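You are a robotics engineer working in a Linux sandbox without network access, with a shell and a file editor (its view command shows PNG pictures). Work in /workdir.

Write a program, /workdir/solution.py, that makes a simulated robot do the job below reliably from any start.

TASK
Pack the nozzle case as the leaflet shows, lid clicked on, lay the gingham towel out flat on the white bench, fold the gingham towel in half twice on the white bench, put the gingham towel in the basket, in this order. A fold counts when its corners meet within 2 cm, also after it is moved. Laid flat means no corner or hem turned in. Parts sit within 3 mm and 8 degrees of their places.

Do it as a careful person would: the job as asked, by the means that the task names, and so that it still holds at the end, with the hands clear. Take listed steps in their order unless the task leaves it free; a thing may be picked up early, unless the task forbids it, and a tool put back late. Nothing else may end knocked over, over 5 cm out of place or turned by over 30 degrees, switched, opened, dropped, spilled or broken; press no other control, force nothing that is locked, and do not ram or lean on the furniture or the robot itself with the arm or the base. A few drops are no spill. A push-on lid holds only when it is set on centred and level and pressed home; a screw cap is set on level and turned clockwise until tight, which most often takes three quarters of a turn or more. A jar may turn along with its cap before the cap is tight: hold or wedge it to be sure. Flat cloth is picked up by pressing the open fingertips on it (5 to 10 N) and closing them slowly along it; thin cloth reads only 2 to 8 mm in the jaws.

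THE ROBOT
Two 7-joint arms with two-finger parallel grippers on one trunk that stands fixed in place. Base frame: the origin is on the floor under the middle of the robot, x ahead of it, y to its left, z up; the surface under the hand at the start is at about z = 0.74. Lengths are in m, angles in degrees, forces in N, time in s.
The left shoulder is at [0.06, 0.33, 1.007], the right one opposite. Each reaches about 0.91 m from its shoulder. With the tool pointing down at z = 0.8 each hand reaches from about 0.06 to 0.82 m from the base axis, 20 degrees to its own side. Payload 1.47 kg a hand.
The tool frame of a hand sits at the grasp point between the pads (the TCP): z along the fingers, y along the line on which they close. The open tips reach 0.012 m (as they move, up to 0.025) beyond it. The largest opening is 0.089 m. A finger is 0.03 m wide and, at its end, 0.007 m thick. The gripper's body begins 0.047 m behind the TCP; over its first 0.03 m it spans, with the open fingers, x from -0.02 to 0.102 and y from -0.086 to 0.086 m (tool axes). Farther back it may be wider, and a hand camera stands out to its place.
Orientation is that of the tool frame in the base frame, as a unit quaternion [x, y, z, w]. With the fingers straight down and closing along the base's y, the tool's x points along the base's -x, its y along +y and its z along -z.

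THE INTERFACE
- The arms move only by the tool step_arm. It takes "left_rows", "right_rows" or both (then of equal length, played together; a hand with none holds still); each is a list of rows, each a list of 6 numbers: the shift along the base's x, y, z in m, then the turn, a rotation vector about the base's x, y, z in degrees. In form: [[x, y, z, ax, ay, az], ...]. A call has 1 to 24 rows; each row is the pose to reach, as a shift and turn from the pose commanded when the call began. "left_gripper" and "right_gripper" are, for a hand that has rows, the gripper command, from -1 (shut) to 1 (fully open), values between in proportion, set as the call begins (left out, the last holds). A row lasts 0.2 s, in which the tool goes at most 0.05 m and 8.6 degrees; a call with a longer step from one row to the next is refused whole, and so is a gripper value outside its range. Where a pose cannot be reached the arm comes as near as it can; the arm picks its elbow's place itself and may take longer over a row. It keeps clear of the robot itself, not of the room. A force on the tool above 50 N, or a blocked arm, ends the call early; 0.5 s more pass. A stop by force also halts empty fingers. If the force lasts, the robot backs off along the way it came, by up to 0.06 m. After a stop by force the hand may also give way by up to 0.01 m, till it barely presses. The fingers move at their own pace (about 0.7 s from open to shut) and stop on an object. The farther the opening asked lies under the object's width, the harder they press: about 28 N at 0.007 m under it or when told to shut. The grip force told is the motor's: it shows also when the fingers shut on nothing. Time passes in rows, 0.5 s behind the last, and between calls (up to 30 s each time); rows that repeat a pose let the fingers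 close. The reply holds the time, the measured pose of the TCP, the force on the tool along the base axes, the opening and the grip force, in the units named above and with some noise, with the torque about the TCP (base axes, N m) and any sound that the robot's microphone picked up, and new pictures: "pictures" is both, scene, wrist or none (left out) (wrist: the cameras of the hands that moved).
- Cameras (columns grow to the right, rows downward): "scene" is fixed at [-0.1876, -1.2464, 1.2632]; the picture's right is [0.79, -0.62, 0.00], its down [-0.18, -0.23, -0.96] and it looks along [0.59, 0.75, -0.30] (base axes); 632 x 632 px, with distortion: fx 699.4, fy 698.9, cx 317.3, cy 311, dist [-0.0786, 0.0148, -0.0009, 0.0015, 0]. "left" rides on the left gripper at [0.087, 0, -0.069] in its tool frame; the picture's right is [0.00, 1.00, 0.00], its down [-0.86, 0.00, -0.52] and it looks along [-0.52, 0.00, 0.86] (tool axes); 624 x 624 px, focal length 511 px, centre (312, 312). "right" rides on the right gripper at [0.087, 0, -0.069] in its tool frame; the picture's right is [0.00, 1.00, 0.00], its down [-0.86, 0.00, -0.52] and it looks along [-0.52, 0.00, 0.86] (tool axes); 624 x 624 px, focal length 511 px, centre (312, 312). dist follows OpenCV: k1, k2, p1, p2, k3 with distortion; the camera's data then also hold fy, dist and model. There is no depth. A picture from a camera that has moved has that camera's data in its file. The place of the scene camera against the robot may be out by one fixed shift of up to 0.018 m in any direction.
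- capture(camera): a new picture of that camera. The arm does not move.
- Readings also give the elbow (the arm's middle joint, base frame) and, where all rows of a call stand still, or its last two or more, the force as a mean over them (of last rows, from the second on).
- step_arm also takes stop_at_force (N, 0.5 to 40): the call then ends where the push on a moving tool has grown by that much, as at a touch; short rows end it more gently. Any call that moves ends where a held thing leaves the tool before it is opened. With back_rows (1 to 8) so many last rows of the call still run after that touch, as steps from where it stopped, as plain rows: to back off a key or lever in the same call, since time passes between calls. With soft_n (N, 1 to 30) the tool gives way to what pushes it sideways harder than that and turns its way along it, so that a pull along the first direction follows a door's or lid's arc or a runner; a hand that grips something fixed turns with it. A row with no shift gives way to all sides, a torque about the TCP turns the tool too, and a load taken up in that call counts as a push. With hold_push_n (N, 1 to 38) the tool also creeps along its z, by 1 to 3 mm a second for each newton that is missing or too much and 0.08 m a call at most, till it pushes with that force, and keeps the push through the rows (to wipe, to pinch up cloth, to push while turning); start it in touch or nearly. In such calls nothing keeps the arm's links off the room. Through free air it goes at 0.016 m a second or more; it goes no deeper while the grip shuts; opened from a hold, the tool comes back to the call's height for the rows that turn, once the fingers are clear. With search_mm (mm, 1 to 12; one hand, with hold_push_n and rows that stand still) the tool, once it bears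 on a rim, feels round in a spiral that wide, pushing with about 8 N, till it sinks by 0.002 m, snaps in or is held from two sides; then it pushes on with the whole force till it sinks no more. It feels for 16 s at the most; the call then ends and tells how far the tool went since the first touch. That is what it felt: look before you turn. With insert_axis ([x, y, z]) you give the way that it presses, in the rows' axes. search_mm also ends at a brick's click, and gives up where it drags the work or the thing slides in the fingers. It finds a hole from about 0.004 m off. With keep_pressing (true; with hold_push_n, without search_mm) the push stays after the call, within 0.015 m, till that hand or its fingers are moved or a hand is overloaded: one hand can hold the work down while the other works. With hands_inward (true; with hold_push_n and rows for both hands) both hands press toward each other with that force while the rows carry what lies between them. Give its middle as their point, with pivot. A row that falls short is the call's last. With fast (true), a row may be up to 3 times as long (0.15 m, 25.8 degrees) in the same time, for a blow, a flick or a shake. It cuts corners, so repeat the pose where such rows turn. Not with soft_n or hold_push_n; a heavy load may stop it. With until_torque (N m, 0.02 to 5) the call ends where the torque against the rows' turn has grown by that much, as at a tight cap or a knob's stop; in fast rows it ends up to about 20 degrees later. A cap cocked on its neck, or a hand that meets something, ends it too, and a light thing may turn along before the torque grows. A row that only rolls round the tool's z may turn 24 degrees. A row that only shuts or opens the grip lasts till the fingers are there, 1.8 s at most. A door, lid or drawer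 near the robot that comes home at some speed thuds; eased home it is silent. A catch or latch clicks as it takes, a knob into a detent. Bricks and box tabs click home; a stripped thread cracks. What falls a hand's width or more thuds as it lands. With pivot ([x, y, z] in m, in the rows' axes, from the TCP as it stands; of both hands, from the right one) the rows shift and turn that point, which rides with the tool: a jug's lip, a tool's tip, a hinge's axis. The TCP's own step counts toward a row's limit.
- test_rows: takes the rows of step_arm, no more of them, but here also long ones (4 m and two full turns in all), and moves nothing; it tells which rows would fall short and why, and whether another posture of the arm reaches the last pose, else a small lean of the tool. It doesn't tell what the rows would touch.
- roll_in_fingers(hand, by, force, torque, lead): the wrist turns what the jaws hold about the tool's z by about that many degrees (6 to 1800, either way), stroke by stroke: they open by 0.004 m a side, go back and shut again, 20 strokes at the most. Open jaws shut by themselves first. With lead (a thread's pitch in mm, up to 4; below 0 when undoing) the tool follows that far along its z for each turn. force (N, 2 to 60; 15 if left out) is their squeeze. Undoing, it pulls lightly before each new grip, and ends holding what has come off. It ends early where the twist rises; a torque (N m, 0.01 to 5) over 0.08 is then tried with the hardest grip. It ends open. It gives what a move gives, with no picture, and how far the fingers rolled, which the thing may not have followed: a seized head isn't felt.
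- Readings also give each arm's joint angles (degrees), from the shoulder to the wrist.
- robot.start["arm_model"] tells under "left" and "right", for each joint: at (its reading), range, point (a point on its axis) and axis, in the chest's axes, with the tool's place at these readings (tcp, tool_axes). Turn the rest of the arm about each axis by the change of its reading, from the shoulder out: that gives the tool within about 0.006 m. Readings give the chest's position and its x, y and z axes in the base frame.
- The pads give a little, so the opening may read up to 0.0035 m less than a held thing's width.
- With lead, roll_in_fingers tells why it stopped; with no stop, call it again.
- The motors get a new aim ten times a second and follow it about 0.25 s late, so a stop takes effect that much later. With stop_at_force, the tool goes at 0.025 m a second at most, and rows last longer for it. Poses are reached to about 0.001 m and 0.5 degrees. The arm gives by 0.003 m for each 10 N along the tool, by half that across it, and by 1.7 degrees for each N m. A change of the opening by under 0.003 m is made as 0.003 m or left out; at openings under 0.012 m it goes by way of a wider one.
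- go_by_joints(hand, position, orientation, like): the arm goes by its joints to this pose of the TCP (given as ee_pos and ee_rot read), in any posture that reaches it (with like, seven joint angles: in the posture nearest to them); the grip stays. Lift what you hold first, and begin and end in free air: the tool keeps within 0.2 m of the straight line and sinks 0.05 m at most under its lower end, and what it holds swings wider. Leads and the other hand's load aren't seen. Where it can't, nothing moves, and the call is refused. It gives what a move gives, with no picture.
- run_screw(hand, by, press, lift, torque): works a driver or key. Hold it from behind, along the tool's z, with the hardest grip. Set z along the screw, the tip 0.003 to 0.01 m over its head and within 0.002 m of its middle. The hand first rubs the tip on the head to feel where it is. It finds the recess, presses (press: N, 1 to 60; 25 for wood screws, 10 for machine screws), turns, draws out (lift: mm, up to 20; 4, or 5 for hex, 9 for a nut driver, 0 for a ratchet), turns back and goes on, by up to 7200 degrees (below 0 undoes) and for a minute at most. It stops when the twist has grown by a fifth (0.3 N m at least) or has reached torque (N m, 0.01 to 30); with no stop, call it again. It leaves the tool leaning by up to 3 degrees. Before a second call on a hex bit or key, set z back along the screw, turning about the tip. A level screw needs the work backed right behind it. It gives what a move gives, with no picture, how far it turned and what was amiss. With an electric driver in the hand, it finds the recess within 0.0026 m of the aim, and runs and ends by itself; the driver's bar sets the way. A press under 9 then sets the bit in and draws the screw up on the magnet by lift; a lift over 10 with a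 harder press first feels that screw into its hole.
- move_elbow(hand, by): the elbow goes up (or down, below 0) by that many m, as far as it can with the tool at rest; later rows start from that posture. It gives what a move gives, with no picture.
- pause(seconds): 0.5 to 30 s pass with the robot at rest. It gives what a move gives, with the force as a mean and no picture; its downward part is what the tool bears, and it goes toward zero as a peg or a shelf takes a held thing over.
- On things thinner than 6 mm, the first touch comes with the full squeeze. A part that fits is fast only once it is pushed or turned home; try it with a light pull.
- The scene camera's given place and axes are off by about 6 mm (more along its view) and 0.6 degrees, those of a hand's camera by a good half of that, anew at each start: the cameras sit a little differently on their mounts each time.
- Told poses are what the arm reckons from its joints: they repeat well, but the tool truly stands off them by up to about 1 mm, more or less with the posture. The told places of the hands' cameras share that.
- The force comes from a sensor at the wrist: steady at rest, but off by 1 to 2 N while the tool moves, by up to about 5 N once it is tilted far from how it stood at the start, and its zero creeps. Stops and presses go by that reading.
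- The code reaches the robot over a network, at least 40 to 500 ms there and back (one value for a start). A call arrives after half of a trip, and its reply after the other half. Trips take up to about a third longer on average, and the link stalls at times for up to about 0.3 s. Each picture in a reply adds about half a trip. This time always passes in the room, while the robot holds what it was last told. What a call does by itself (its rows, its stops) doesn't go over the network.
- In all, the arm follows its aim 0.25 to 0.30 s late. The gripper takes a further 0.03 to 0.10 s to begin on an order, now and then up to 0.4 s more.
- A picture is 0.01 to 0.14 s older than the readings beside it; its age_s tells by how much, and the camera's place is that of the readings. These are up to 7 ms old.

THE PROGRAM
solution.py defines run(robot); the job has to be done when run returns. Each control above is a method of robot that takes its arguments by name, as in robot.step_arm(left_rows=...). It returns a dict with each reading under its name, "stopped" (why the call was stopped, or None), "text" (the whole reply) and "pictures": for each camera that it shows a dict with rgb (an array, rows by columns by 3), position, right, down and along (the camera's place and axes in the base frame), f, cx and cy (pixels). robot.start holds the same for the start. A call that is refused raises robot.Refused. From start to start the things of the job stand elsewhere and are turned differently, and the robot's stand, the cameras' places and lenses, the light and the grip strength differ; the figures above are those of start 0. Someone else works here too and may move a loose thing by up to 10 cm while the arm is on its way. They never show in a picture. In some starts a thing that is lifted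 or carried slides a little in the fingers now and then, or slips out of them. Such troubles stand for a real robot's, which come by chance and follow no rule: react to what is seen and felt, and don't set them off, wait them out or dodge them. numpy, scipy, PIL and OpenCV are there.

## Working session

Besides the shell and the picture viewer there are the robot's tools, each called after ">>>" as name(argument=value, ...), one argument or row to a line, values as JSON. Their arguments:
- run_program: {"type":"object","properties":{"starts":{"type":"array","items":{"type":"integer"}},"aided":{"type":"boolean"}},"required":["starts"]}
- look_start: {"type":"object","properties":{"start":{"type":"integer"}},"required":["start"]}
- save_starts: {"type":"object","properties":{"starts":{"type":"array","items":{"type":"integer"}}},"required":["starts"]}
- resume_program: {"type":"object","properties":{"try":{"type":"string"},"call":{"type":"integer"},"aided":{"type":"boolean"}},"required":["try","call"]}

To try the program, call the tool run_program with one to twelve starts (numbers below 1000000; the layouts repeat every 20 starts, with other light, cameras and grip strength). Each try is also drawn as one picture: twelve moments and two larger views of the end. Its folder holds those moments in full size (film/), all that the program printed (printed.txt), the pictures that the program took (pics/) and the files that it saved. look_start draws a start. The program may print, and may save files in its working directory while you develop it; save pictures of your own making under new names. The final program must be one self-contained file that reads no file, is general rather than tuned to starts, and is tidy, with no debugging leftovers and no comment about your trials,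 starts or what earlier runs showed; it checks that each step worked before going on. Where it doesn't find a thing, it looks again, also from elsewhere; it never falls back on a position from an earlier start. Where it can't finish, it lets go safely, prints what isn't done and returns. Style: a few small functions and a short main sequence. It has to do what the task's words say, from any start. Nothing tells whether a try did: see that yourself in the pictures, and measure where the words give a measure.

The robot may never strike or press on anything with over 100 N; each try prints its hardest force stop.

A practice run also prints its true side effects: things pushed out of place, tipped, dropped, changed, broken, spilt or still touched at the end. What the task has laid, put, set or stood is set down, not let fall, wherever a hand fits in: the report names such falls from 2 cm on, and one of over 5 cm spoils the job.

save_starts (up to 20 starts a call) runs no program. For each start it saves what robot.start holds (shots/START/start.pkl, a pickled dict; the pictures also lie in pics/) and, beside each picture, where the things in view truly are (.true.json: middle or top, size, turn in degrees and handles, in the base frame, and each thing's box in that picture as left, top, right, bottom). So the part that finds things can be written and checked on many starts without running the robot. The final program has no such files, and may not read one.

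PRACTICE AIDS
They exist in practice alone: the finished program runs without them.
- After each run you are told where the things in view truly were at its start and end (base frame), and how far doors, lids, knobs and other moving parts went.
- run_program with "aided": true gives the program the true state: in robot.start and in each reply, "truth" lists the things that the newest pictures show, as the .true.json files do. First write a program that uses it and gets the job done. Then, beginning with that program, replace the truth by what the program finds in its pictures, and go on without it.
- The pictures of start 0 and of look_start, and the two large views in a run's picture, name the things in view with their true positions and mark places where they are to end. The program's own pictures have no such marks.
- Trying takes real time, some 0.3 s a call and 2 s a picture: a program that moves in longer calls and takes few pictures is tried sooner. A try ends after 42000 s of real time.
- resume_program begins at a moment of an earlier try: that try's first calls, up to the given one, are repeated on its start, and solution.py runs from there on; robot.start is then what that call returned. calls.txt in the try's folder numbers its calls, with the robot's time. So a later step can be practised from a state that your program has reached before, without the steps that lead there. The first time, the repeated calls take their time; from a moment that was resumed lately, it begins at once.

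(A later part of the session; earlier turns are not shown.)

```bash
cd /workdir && cat src/e_towel.py && cat m_c3.py && cat build.py
```

```text
# ---------------------------------------------------------------- handling cloth; a grip holds each hand's fingertip pose

FINGER, CLOTH = 0.0245, BENCH + 0.005
OUTER = {"left": 1, "right": -1}
NEAR, FAR = 1, -1
AHEAD = np.array([1.0, 0.0])
TIP = {"left": (-0.001, -0.013), "right": (0.003, 0.008)}


def by_tips(hand, p, lift=0.0):
    """The pose of the TCP that puts the fingertips at a pose, or that much over it."""
    q = leaned(hand, p + [0, 0, lift + FINGER, 0, 0, 0])
    return np.r_[p[:3] + [0, 0, lift] - rotation(q).apply([0, 0, FINGER]), q[3:]]


def reach(arms, grip, lifts, **options):
    return arms.move({hand: [by_tips(hand, p, lift) for lift in lifts] for hand, p in grip.items()}, **options)


def middle_of(grip):
    return np.mean(list(grip.values()), 0)[:2]


def carry(arms, grip, stops, **options):
    """Moves the hands as one through stops: x, y and z of their middle, and its turn. Returns the new grip."""
    middle = np.mean(list(grip.values()), 0)[:3]
    way = np.array([np.r_[middle, 0], *stops])
    way = np.vstack([np.linspace(a, b, int(abs(b[3] - a[3]) / 14) + 2)[1:] for a, b in zip(way, way[1:])])
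    turns = Rotation.from_euler("z", way[:, 3:], degrees=True)
    paths = {hand: np.c_[way[:, :3] + turns.apply(p[:3] - middle), way[:, 3] + p[3], np.tile(p[4:], (len(way), 1))]
             for hand, p in grip.items()}
    arms.move({hand: [by_tips(hand, p) for p in path] for hand, path in paths.items()}, **options)
    return {hand: path[-1] for hand, path in paths.items()}


def overview(arms, bench):
    """The left hand's view of the whole free space, with the right hand out of its way."""
    arms.move({"left": overhead((bench.front + 0.11, bench.middle), 1.3),
               "right": pose((max(bench.front + 0.12, 0.4), bench.middle - 0.46), 0.92)}, width=WIDE)
    return arms.look("left")


def find_bench(arms):
    bench = Bench(0.3, 0.05)
    for _ in range(4):
        guess, bench = bench, free_bench(overview(arms, bench))
        if bench is None:
            bench = look_around(arms, np.add(guess, [0.2, 0]), 0.5, free_bench, "towel", "left")[0]
        if np.abs(np.subtract(guess, bench)).max() < 0.03:
            break
    return bench


def hover(arms, grip, width, shift_of):
    """Brings the open hands over their spots and corrects these by a close look."""
    reach(arms, grip, [0.08], width=width)
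    arms.hold(grip, pictures="wrist")
    for hand, p in grip.items():
        shift = shift_of(hand, arms.view(hand))
        if shift is None:
            raise Setback("the towel is not where it was seen")
        p[:2] += shift


def touch_down(arms, grip, **options):
    reach(arms, grip, [0.047], **options)
    reach(arms, grip, [0], step=0.005, stop_at_force=4)
    if max(arms.at(hand)[2] for hand in grip) > CLOTH + FINGER + 0.02:
        raise Setback("something is in the way")


def pinch(arms, grip, width, least):
    """Presses the open fingertips on the cloth and slowly draws it up between them."""
    touch_down(arms, grip)
    arms.hold(grip, rows=3, hold_push_n=6)
    for step in [*np.arange(width - 0.012, 0.0115, -0.012), 0]:
        arms.hold(grip, rows=1 if step else 2, hold_push_n=6, width=step)
    if min(arms.opening(hand) for hand in grip) < least:
        raise Setback("missed the towel")


def release(arms, grip):
    arms.hold(grip, width=0.025)
    reach(arms, grip, [0.07])


def put_down(arms, bench):
    """Draws whatever cloth is still held down onto the bench, lets go and lifts both hands clear."""
    holding = [hand for hand in BOTH if 0.0005 < arms.opening(hand) < 0.015 and arms.at(hand)[2] > BENCH + 0.06]
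    if len(holding) == 1:
        (hand,), (other,) = holding, set(BOTH) - set(holding)
        arms.move({other: pose((max(bench.front + 0.12, 0.4), bench.middle + 0.42 * OUTER[other]), 1.0)}, width=0.04)
        way = [(0.24, 0.0, 1.3), (0.24, -0.17, 1.26), (0.12, 0.16, 0.85), (0.1, 0.19, 0.78)]
        arms.move({hand: [pose((bench.front + x, bench.middle + y * OUTER[hand]), z) for x, y, z in way]}, step=0.04)
    elif holding:
        lay(arms, {hand: arms.at(hand) for hand in BOTH}, 0.285, np.array([bench.front + 0.07, bench.middle]), -AHEAD)
    arms.hold(BOTH, width=0.04)
    arms.move({hand: np.r_[arms.at(hand)[:2], max(arms.at(hand)[2], 0.87), arms.at(hand)[3:]] for hand in BOTH})


def stretch(arms, grip):
    """Moves the hands apart till the edge between them is just taut."""
    def pull():
        arms.hold(BOTH, rows=3)
        return (arms.last["right_contact_force"][1] - arms.last["left_contact_force"][1]) / 2

    def spaced(gap):
        return {hand: np.r_[p[0], middle_of(grip)[1] + OUTER[hand] * gap / 2, p[2:]] for hand, p in grip.items()}
    slack = pull()
    reach(arms, spaced(0.48), [0], step=0.01, stop_at_force=3)
    gap = arms.at("left")[1] - arms.at("right")[1]
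    while pull() - slack > 1.2 and gap > 0.2:
        gap -= 0.008
        reach(arms, spaced(gap), [0])
    return spaced(gap)


def lay(arms, grip, length, end, way, turn=0.0, drag=0.02):
    """Lands the foot of the hanging cloth and draws it out flat along a way, the hands ending at end."""
    grip = carry(arms, grip, [(*end - (length + drag + 0.05) * way, BENCH + length + 0.03, turn)], step=0.04, rest=2)
    stops = [(length + drag - 0.02, length - 0.015), (0.04, 0.025), (0, 0.007)]
    return carry(arms, grip, [(*end - back * way, BENCH + up, 0) for back, up in stops], step=0.04)


# ---------------------------------------------------------------- spreading and folding the towel

def hem(shape, side):
    """The near or far hem: its corner for each hand, and its turn."""
    left, right = shape.corners[[0, 1] if side == NEAR else [3, 2]]
    return {"left": left, "right": right}, heading(left - right) - 90


def inside(shape, side, across, along):
    """A grip that closes across the hem, inside both of its corners."""
    corners, turn = hem(shape, side)
    return {hand: pose(corner + side * across * unit(turn) - OUTER[hand] * along * unit(turn + 90), CLOTH,
                       180 - 90 * OUTER[hand] + turn) for hand, corner in corners.items()}


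def flaw(shape, side):
    """How much is turned in along the near or far hem."""
    first = 0 if side == NEAR else 2
    return max(shape.blunt[first:first + 2].max(), (TOWEL[0] - shape.sides[first]) / 3)


def spread(arms, bench, shape, side, flip):
    """Hangs the towel from the corners of a hem and lays it down, turned over or not; returns where that hem ends."""
    corners, turn = hem(shape, side)
    grip, heaped = inside(shape, side, 0.01, 0.01), shape.area < 0.6
    if heaped:
        grip, turn = {hand: pose(corner + TIP[hand], CLOTH) for hand, corner in corners.items()}, 0
    hover(arms, grip, 0.04, lambda hand, view: corner_shift(view, corners[hand], turn + OUTER[hand] * (90 + 45 * side)))
    pinch(arms, grip, 0.04, 0.001)
    gap = np.linalg.norm(grip["left"][:2] - grip["right"][:2]) - 0.02
    high = {hand: pose((bench.front + 0.22, bench.middle + OUTER[hand] * gap / 2), 1.075, p[3] - turn, -15 * heaped)
            for hand, p in grip.items()}
    arms.move({hand: [by_tips(hand, grip[hand], 0.05), by_tips(hand, high[hand])] for hand in BOTH})
    grip = stretch(arms, high)
    bunched = (0.45 - grip["left"][1] + grip["right"][1]) * np.sign(arms.opening("right") - arms.opening("left"))
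    way = side if flip else -side
    end = (bench.front + (0.335 if way > 0 else 0.055), bench.middle + np.clip(0.3 * bunched, -0.025, 0.025))
    release(arms, lay(arms, grip, 0.285, np.array(end), way * AHEAD))
    return -way


def smooth(arms, shape, side):
    """Wipes a hem out to each corner in turn, while the other hand holds it down."""
    ends = inside(shape, side, 0.011, 0.012)
    touch_down(arms, inside(shape, side, 0.011, 0.09), width=0)
    for hand, other in (BOTH, BOTH[::-1]):
        arms.hold([other], rows=3, hold_push_n=9, keep_pressing=True)
        arms.hold([hand], rows=3, hold_push_n=3)
        arms.move({hand: np.r_[ends[hand][:2], arms.at(hand)[2:]]}, step=0.012, hold_push_n=3)
    arms.hold(RIGHT, rows=2, hold_push_n=9)
    reach(arms, ends, [0.07])


def fold(arms, bench, view, shape, layers):
    """Lifts the towel along its middle from near to far, so that its halves hang together, and lays them down."""
    near, far = shape.corners[:2].mean(0), shape.corners[2:].mean(0)
    turn, side = heading(far - near), 1 if far[1] < 0.6 * (far[0] - 0.5) else -1
    inset = 0.1 * (far - near)
    grip = dict(zip(BOTH[::side], (pose(far - inset, CLOTH, 180 + turn, -8), pose(near + inset, CLOTH, 180 + turn, -8))))
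    reach(arms, {hand: p + [0, 0.12 * OUTER[hand], 0, 0, 0, 0] for hand, p in grip.items()}, [0.13], width=0.045)
    hover(arms, grip, 0.045, lambda hand, close: weave_shift(close, view, grip[hand][:2]))
    pinch(arms, grip, 0.045, 0.0016 * layers)
    length, here = TOWEL[layers - 1] / 2 - 0.02, middle_of(grip)
    end = np.array([np.clip(0.36, bench.front + 0.06, bench.front + 0.08 * layers),
                    np.clip(0.03, bench.middle - 0.06, bench.middle + 0.06)])
    grip = carry(arms, grip, [(*here, CLOTH + 0.02, 0), (*here, BENCH + length + 0.035, 0),
                              (bench.front + 0.22, end[1], BENCH + length + 0.035, 90 * side - turn)], step=0.035)
    grip = lay(arms, grip, length, end, -AHEAD, drag=0.05)
    release(arms, grip)
    reach(arms, {hand: p + [0, 0.1 * OUTER[hand], 0, 0, 0, 0] for hand, p in grip.items()}, [0.12])
    return side


def to_basket(arms, view, shape, side, basket):
    """Takes the folded towel by its left or right end and draws it into the basket."""
    near, far = shape.corners[[0, 3] if side > 0 else [1, 2]]
    turn = heading(far - near)
    inward = -side * unit(turn + 90)
    grip = {"left": pose((near + far) / 2 + INSET * inward, CLOTH + 0.004, 180 + turn)}
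    hover(arms, grip, OPEN, lambda hand, close: weave_shift(close, view, grip[hand][:2]))
    pinch(arms, grip, OPEN, 0.004)
    here, along = middle_of(grip), unit(basket[2])
    grip = carry(arms, grip, [(*here, CLOTH + 0.03, 0), (*here + 0.06 * inward, BENCH + 0.2, 0), (*here + 0.06 * inward, 1.03, 0),
                              (*basket[:2] + 0.085 * along, 1.03, basket[2] + 90 * side - turn)], step=0.035, rest=2)
    stops = [(0.09, 0.985), (0.125, 0.97), (0.085, 0.935), (-0.06, 0.775), (-0.095, 0.756)]
    release(arms, carry(arms, grip, [(*basket[:2] + ahead * along, z, 0) for ahead, z in stops], step=0.03))


trace('free_bench','find_basket','weave_shift','corner_shift')
def state(arms,bench,tag):
    view=overview(arms,bench); s=towel_shape(view)
    log('STATE',tag,np.round(s.sides*1000).astype(int).tolist(),np.round(s.blunt*1000).astype(int).tolist(),'%.3f'%s.area); return view,s
def after(name,tag):
    f=globals()[name]
    def g(arms,*a,**k):
        r=f(arms,*a,**k)
        if name=='stretch': log('GAP %.0f'%((r['left'][1]-r['right'][1])*1000))
        if STAGE[0]: scene(arms,tag+STAGE[0])
        return r
    globals()[name]=g
STAGE=['']; after('pinch','pinched'); after('lay','laid'); after('stretch','')
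_carry=carry
def carry(arms,grip,stops,**o):
    r=_carry(arms,grip,stops,**o)
    if STAGE[0] and (o.get('rest') or STAGE[0]=='3'): scene(arms,'hang'+STAGE[0])
    return r
def is_flat(s): return max(flaw(s,NEAR),flaw(s,FAR))<0.014 and s.sides[[1,3]].min()>0.298 and s.area>0.965
def flatten(arms,bench):
    held,ready,smoothed,tag=FAR,False,False,'start'
    for k in range(7):
        view,s=state(arms,bench,tag)
        if smoothed and is_flat(s): return view,s
        try:
            if ready and s.area>0.95:
                ready,smoothed,tag=False,True,'wiped'; smooth(arms,s,-held); smooth(arms,s,held)
            else:
                flip=s.area<0.6 or flaw(s,-held)>max(0.02,flaw(s,held)); side=NEAR if s.area<0.6 else held if flip else -held
                tag=f'spread{"nf"[int(flip)]}{side}'; ready,smoothed=False,False
                held=spread(arms,bench,s,side,flip); ready=not flip
        except Setback as e:
            log('MISS',e); put_down(arms,bench); tag='spreadmiss'
    raise Setback('not flat')
def body(arms):
    global OPEN,INSET
    v=START%100%20
    bench=find_bench(arms); log('BENCH',bench); f,m=bench
    view,s=flatten(arms,bench)
    STAGE[0]='1'; fold(arms,bench,view,s,1); view,s=state(arms,bench,'fold1')
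    STAGE[0]='2'; side=fold(arms,bench,view,s,2)
    B=look_around(arms,(f+0.17,m+0.39),0.52,find_basket,'basket','left')[0]; view,s=state(arms,bench,'fold2')
    OPEN,INSET,k=[(0.05,0.017,1),(0.06,0.024,1),(0.045,0.008,-1)][v%3]; log('VAR',OPEN,INSET,k)
    STAGE[0]='3'; to_basket(arms,view,s,side*k,B)
    arms.move({'left':overhead((max(B[0],0.46),B[1]),1.15)},width=WIDE); arms.look('left'); log('STATE basket')
def run(robot):
    arms=Arms(robot); log(arms.mount)
    try: body(arms); print('done',arms.last['time_s'])
    except Setback as e:
        log('SETBACK',e); print('setback',str(e)[:80]); scene(arms,'setback')
import sys,glob
# usage: build.py [dev_main.py]  -> solution.py
src=''.join(open(f).read() for f in sorted(glob.glob('/workdir/src/[a-y]_*.py')))
if len(sys.argv)>1:
    src+=(open('/workdir/src/z_main.py').read() if glob.glob('/workdir/src/z_main.py') else '')+'\n'+open('/workdir/devhook.py').read()+'\n'+open(sys.argv[1]).read()
else: src+=open('/workdir/src/z_main.py').read()
open('/workdir/solution.py','w').write(src); compile(src,'solution.py','exec'); print(len(src.split('\n')),'lines')
```

```bash
cd /workdir && cat src/c_case.py && cat devhook.py
```

```text
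# ---------------------------------------------------------------- seeing the case, its lid and the nozzles

TRAY, PLATE, CARRY = 0.744, 0.756, 0.85
Box = namedtuple("Box", "name size height tints contrast")
CASE = Box("nozzle case", np.array([0.057, 0.158]), 0.006, (0.33, 0.26), 0.45)
LID = Box("lid", np.array([0.056, 0.157]), 0.051, (0.06, 0.1, 0.14), 0.13)
Nozzle = namedtuple("Nozzle", "name height tip grip width row")
LARGE = Nozzle("large nozzle", 0.0325, 0.0063, 0.034, 0.0212, 0.0115)
SMALL = Nozzle("small nozzle", 0.0302, 0.0026, 0.032, 0.015, -0.014)
PEGS = [(kind, along) for kind in (LARGE, SMALL) for along in np.arange(1.5, -2, -1) * 0.0372]


def tealness(view):
    red, green, blue = cv2.GaussianBlur(view.rgb, (0, 0), 0.8).transpose(2, 0, 1) + 12
    teal = np.log((green + blue) / (2 * red))
    return teal - np.percentile(teal[view.grey > np.median(view.grey)], 30)


def box_sides(view, teal, box, places, full, foot=TRAY):
    """How clearly each side of a box shows (0 to 1), for each of its places (x, y, heading)."""
    normal = np.array([[1, 0], [-1, 0], [0, 1], [0, -1]])[:, None]
    rim = (normal + np.abs(normal[..., ::-1]) * np.linspace(-0.85, 0.85, 10)[:, None]) * box.size / 2
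    axes = np.stack([unit(places[:, 2]), unit(places[:, 2] + 90)], 1)[:, None]
    rim, normal = places[:, None, None, :2] + rim @ axes, normal @ axes
    z = foot + box.height * (((view.position[:2] - rim) * normal).sum(-1) < 0)
    seen, drop = view.sees(at_height(rim, z), 4), 0
    for d in (0.0005, 0.0015, 0.004):
        inner, outer = (view.sample(teal, at_height(rim + s * d * normal, z)) for s in (-1, 1))
        drop += np.clip((inner - outer) / full, -1, 1) / 3
    return (drop * seen).sum(-1) / np.maximum(seen.sum(-1), 5)


def fit_box(view, box, guess, span=0.012, full=None):
    """The place of a box near a guess, or None unless a long side and an end show clearly."""
    teal, full = tealness(view), full or box.contrast
    place, _ = search(lambda p: box_sides(view, teal, box, p, full).sum(1), guess, np.array([span, span, 6]), steps=9)
    sides = box_sides(view, teal, box, place[None], full)[0]
    return place if min(sides[:2].max(), sides[2:].max()) > 0.45 else None


def find_box(view, box):
    """The place of the case (strong teal) or of the lid (pale teal); None if it is not seen."""
    teal = cv2.GaussianBlur(tealness(view), (0, 0), 1.5)
    if box is LID:
        teal *= 1 - cv2.dilate(cv2.erode(np.uint8(teal > 0.33), np.ones((7, 7))), np.ones((15, 15)))
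    for tint in box.tints:
        _, blobs, stats, _ = cv2.connectedComponentsWithStats(np.uint8(teal > tint))
        for blob in np.flatnonzero(stats[1:, cv2.CC_STAT_AREA] > 600) + 1:
            spots = view.on_plane(np.argwhere(blobs == blob)[:, ::-1], TRAY + box.height / 2)
            centre, size, angle = cv2.minAreaRect(np.float32(spots))
            if np.all(np.abs(np.log(np.sort(size) / box.size)) < 0.35 + 5 * box.height):
                place = fit_box(view, box, np.r_[centre, wrap(angle + 90 * (size[0] > size[1]), period=180)])
                if place is not None:
                    return place


def tip_score(view, kind, feet):
    """How much the picture looks like an upright nozzle on each foot: a dark hole in a crisp, lone ring."""
    light = np.log(view.grey + 10)
    detail = np.minimum(np.abs(light - cv2.GaussianBlur(light, (0, 0), 2)) / 0.12, 1)
    around = at_height(unit(np.arange(0, 360, 22.5)), 0.0)

    def ring(image, radius):
        return view.sample(image, feet[:, None] + around * radius + [0, 0, kind.height])
    wall = np.maximum(ring(light, kind.tip), ring(light, kind.tip + 0.002))
    dark = np.sort(np.clip((wall - ring(light, 0.4 * kind.tip).mean(1, keepdims=True)) / 0.35, -1, 1))[:, :6]
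    crisp = ring(detail, kind.tip) + 0.5 * ring(detail, 0.7 * kind.tip) - ring(detail, kind.tip + 0.003)
    return dark.mean(1) + crisp.mean(1) - 0.3 * ring(light, kind.tip + 0.003).std(1)


def fit_nozzle(view, kind, guess, span, foot=TRAY):
    return search(lambda xy: tip_score(view, kind, at_height(xy, foot)), guess, span, int(span / 0.0005) | 5, 2)


def loose_nozzle(view, kind, case, not_at):
    """The clearest nozzle of a kind that stands beside the case, or None."""
    spots = view.on_plane(np.mgrid[24:600:2, 24:600:2].reshape(2, -1).T, TRAY + kind.height)
    local = (spots - case[:2]) @ unit(case[2] + np.array([0, 90])).T
    free = np.any(np.abs(local) > CASE.size / 2 + 0.01, 1)
    for spot in not_at:
        free &= np.linalg.norm(spots - spot, axis=1) > 0.008
    scores = tip_score(view, kind, at_height(spots[free], TRAY))
    return spots[free][np.argmax(scores)] if scores.max() > 1.3 else None


def peg_at(case, kind, along):
    return case[:2] + kind.row * unit(case[2]) + along * unit(case[2] + 90)


def empty_pegs(view, case):
    return [(kind, along) for kind, along in PEGS
            if fit_nozzle(view, kind, peg_at(case, kind, along), 0.002, PLATE)[1] < 1.55]


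# ---------------------------------------------------------------- packing the case

def look_around(arms, near, height, finder, what, hand="right"):
    """Looks down at a point, then from around it, till the finder sees what it is after."""
    for shift in [(0, 0), (-0.08, 0.1), (-0.08, -0.1), (0.08, -0.1), (0.08, 0.1)]:
        try:
            arms.move({hand: overhead(np.add(near[:2], shift), BENCH + height)})
        except Setback:
            continue
        view = arms.look(hand)
        found = finder(view)
        if found is not None:
            return found, view
    raise Setback(f"cannot see the {what}")


def survey_case(arms, near):
    """Finds the case again and looks at it from straight above."""
    for _ in range(3):
        aim = near[:2] - [0.06, 0]
        near, view = look_around(arms, aim, 0.33, lambda v: find_box(v, CASE), CASE.name)
        if np.linalg.norm(view.position[:2] - near[:2]) < 0.09:
            break
    return near, view


def pick_nozzle(arms, kind, spot, yaw):
    """Takes the nozzle seen at a spot; returns where it stood, or None if it is not there."""
    for _ in range(3):
        arms.move({"right": pose(spot, 0.835, yaw)}, width=kind.width + 0.013)
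        spot, score = fit_nozzle(arms.look("right"), kind, spot, 0.012)
        if score < 1.5:
            return None
        if np.linalg.norm(spot - arms.at("right")[:2]) < 0.004:
            break
    arms.move({"right": pose(spot, 0.808, yaw)})
    if not arms.move({"right": pose(spot, TRAY + kind.grip, yaw)}, step=0.005, stop_at_force=5):
        arms.hold(RIGHT, width=0)
    taken = abs(arms.opening("right") - kind.width) < 0.003
    if not taken:
        arms.hold(RIGHT, width=kind.width + 0.013)
    arms.move({"right": pose(spot, CARRY, yaw)})
    return spot if taken else None


def held_foot(arms, view, kind):
    """Where the held nozzle's foot is, from the TCP; the cone reads thinner as it slides down."""
    if arms.opening("right") < kind.width - 0.008:
        raise Setback(f"the {kind.name} slipped out")
    here, slides = arms.at("right"), np.linspace(-0.014, 0.014, 57)
    feet = at_height(slides[:, None] * unit(here[3]), 2.4 * (arms.opening("right") - kind.width) - kind.grip)
    tips, around = here[:3] + feet[:, None] + [0, 0, kind.height], at_height(unit(np.arange(0, 360, 11.25)), 0.0)
    inner, ring, outer = (view.sample(np.log(view.grey + 10), tips + around * (kind.tip + r)) for r in (-6e-4, 0, 6e-4))
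    best = np.argmax(np.minimum(np.abs(inner - ring) + np.abs(outer - ring), 0.5).mean(1))
    return feet[best] * ([1, 1, 1] if abs(slides[best]) > 0.0035 else [0, 0, 1])


def set_nozzle(arms, xy, z, foot):
    """Lowers the held nozzle till it touches; tells how far above z its foot stopped."""
    yaw = arms.at("right")[3]
    arms.move({"right": pose(xy - foot[:2], z + 0.025 - foot[2], yaw)})
    arms.move({"right": pose(xy - foot[:2], z - 0.007 - foot[2], yaw)}, step=0.005, stop_at_force=3)
    return arms.at("right")[2] + foot[2] - z


def let_go(arms, hands, by=0.008, height=0.06):
    arms.hold(hands, width=max(arms.opening(hand) for hand in hands) + by)
    arms.rise(hands, height)


def seat_nozzle(arms, kind, along, case, origin):
    """Carries the held nozzle to its peg; one that does not go on is put back where it stood."""
    for _ in range(4):
        arms.move({"right": pose(peg_at(case, kind, along), CARRY, case[2] + 180)})
        view = arms.look("right")
        foot, seen = held_foot(arms, view, kind), fit_box(view, CASE, case)
        case = survey_case(arms, case)[0] if seen is None else seen
        if seen is not None and np.linalg.norm(peg_at(case, kind, along) - arms.at("right")[:2]) < 0.005:
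            if set_nozzle(arms, peg_at(case, kind, along), PLATE, foot) < 0.011:
                return let_go(arms, RIGHT)
            arms.rise(RIGHT, 0.03)
    arms.move({"right": pose(origin, CARRY, case[2] + 180)})
    set_nozzle(arms, origin, TRAY, held_foot(arms, arms.look("right"), kind))
    let_go(arms, RIGHT)


def pack_nozzles(arms):
    """Fills the pegs in the leaflet's order, large nozzles first; returns the place of the case."""
    case, _ = look_around(arms, (0.5, -0.33), 0.5, lambda v: find_box(v, CASE), CASE.name)
    not_at = []
    for _ in range(16):
        arms.move({"right": overhead(case[:2] - [0.06, 0], BENCH + 0.33)}, width=WIDE)
        case, view = survey_case(arms, case)
        empty = empty_pegs(view, case)
        if not empty:
            return case
        kind, along = empty[0]
        spot = loose_nozzle(view, kind, case, not_at)
        if spot is None:
            spot, _ = look_around(arms, case[:2] - 0.12 * unit(case[2]), 0.28,
                                  lambda v: loose_nozzle(v, kind, case, not_at), kind.name)
        origin = pick_nozzle(arms, kind, spot, case[2] + 180)
        if origin is None:
            not_at = not_at[-3:] + [spot]
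        else:
            not_at = []
            seat_nozzle(arms, kind, along, case, origin)
    raise Setback("the nozzles do not all sit on their pegs")


def pick_lid(arms, lid, foot):
    """Takes the lid across its width, a little off its middle so that the camera sees its end."""
    yaw = wrap(lid[2] + 90, 150, 180)
    grip = lid[:2] - 0.005 * unit(yaw)
    arms.move({"right": [pose(grip, 0.85, yaw), pose(grip, foot + 0.08, yaw)]}, width=0.076)
    if not arms.move({"right": pose(grip, foot + 0.046, yaw)}, step=0.005, stop_at_force=5):
        arms.hold(RIGHT, width=0)
    taken = abs(arms.opening("right") - LID.size[0]) < 0.005
    if not taken:
        arms.hold(RIGHT, width=0.076)
    arms.move({"right": pose(grip, 0.86, yaw)})
    return taken


def align_lid(arms, case):
    """The pose that brings the held lid straight over the case."""
    for _ in range(3):
        yaw = wrap(case[2] + 90, 150, 180)
        arms.move({"right": pose(case[:2] - 0.035 * unit(yaw), 0.86, yaw)})
        view, here = arms.look("right"), arms.at("right")
        if arms.opening("right") < LID.size[0] - 0.01:
            raise Setback("the lid slipped out")
        seen = fit_box(view, CASE, case, full=0.12)
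        if seen is not None:
            slides = np.linspace(-0.007, 0.025, 129)
            places = at_height(here[:2] + slides[:, None] * unit(here[3]), here[3] - 90)
            end = box_sides(view, tealness(view), LID, places, 0.25, here[2] - 0.047)[:, 3]
            yaw = wrap(seen[2] + 90, yaw, 180)
            return pose(seen[:2] - (slides[np.argmax(end)] + 0.0015) * unit(yaw), 0.86, yaw), seen
        arms.move({"right": pose(here[:2], 0.95, yaw)})
        case = survey_case(arms, case)[0]
    raise Setback("lost sight of the case")


def press_lid(arms, case):
    """Presses the middle of the lid with shut fingertips; tells whether it is home."""
    yaw = arms.at("right")[3]
    arms.move({"right": pose(case[:2], 0.85, yaw)})
    arms.move({"right": pose(case[:2], 0.84, yaw)}, width=0, rest=3)
    arms.move({"right": pose(case[:2], 0.815, yaw)}, step=0.005, stop_at_force=4)
    arms.hold(RIGHT, rows=10, hold_push_n=36)
    arms.hold(RIGHT, rows=5, hold_push_n=6)
    top = arms.at("right")[2] - 0.0245
    arms.move({"right": pose(case[:2], 0.87, yaw)})
    return top < TRAY + CASE.height + LID.height + 0.002


def close_lid(arms, case):
    lid, foot = look_around(arms, case[:2] + 0.04 * unit(case[2]), 0.33, lambda v: find_box(v, LID), LID.name)[0], TRAY
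    for _ in range(5):
        arms.move({"right": pose(lid[:2], 0.88, wrap(lid[2] + 90, 150, 180))}, width=WIDE)
        seen = fit_box(arms.look("right"), LID, lid) if foot == TRAY else lid
        if seen is None or not pick_lid(arms, seen, foot):
            lid = look_around(arms, lid, 0.33, lambda v: find_box(v, LID), LID.name)[0]
            continue
        over, case = align_lid(arms, case)
        arms.move({"right": [over, over - [0, 0, 0.045, 0, 0, 0]]}, step=0.025)
        arms.move({"right": over - [0, 0, 0.075, 0, 0, 0]}, step=0.003, stop_at_force=4)
        arms.hold(RIGHT, rows=4, hold_push_n=12)
        arms.hold(RIGHT, rows=2, hold_push_n=3)
        let_go(arms, RIGHT, by=0.015)
        if press_lid(arms, case):
            return
        lid, foot = case, PLATE
    raise Setback("the lid does not click on")


import pickle, os, time, builtins
np.set_printoptions(precision=4, suppress=True, linewidth=200)
START=int(os.getcwd().split('start')[-1].split('_')[0]) if 'start' in os.getcwd() else -1
T0=time.time(); _log=open('log.txt','a'); _n=[0]; TRUTH={}
def log(*a):
    _log.write(' '.join(str(x) for x in a)+'\n'); _log.flush()
def short(x):
    if isinstance(x,(Arms,View)): return ''
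    if hasattr(x,'_fields') and hasattr(x,'name'): return x.name
    if isinstance(x,(tuple,list)): return '('+' '.join(short(y) for y in x)+')'
    if isinstance(x,dict): return '{'+' '.join(k[0]+':'+short(y) for k,y in x.items())+'}'
    if isinstance(x,np.ndarray) and x.size>16: return 'arr'
    if isinstance(x,float): return '%.4f'%x
    if callable(x): return ''
    return str(x).replace('\n','')
def trace(*names):
    for name in names:
        def wrapf(f,name=name):
            def g(*a,**k):
                try: r=f(*a,**k)
                except Exception as e: log('  !',name,short(a),'RAISED',repr(e)[:200]); raise
                log('  >',name,short(a)[:150],'=',short(r)[:300]); return r
            return g
        globals()[name]=wrapf(globals()[name])
_look=Arms.look
def save(self,cam,p,tag):
    _n[0]+=1; name=f'{_n[0]:03d}_{cam}_{tag}'; q=dict(p); rgb=q.pop('rgb'); cv2.imwrite(name+'.png',rgb[...,::-1])
    q['last']={k:x for k,x in self.last.items() if k not in('pictures','truth','text','arm_model')}; q['mount']=self.mount.get(cam); return name,q
def look(self,hand):
    import sys
    v=_look(self,hand); fr=sys._getframe(1)
    name,q=save(self,hand,self.last['pictures'][hand],fr.f_code.co_name.replace('<','').replace('>','')); q['truth']=self.last.get('truth'); pickle.dump(q,open(name+'.pkl','wb'))
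    log('LOOK',name,'t=',self.last['time_s'],'real=%.0f'%(time.time()-T0),'mountq %.2f'%self.mount[hand][1]); logtruth(q['truth'])
    return v
Arms.look=look
def scene(self,tag):
    r=self.robot.capture(camera='scene'); name,q=save(self,'scene',r['pictures']['scene'],tag); q['truth']=r.get('truth'); pickle.dump(q,open(name+'.pkl','wb')); log('SCENE',name); logtruth(q['truth'])
def logtruth(T):
    for t in T or []:
        if t['name']=='gingham towel':
            s=str(t['own_corners'])+' top %s open %s'%(t['top_z'],t['lies_open'])
            if TRUTH.get('towel')!=s: TRUTH['towel']=s; log('     TRUE towel',s)
        elif 'nozzle' in t['name'] and 'leaflet' not in t['name']:
            key=(t['name'],)+tuple(np.round(np.array(t['centre'])/0.004).astype(int))
            if key not in TRUTH: TRUTH[key]=1; log('     TRUE',t['name'],t['centre'],t['yaw'],'tilt',t['tilt'],t['foot_top_z'])
_play=Arms.play
def play(self,rows,width=None,**o):
    try: return _play(self,rows,width,**o)
    finally:
        l=self.last
        if 'pictures' not in o: log('   ',l['time_s'],*[f"{h[0]}{np.round(self.at(h),4).tolist()[:3]}y{self.at(h)[3]:.0f} F{l[h+'_contact_force']} o{l[h+'_opening']*1000:.1f} e{np.round(l[h+'_elbow'],2).tolist()}" for h in rows],'' if width is None else 'w%.3f'%width,o or '',('STOP '+l['stopped'][:110]) if l['stopped'] else '',*[x for x in l['text'].split('\n') if x.startswith('heard') or 'leant' in x])
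Arms.play=play
```

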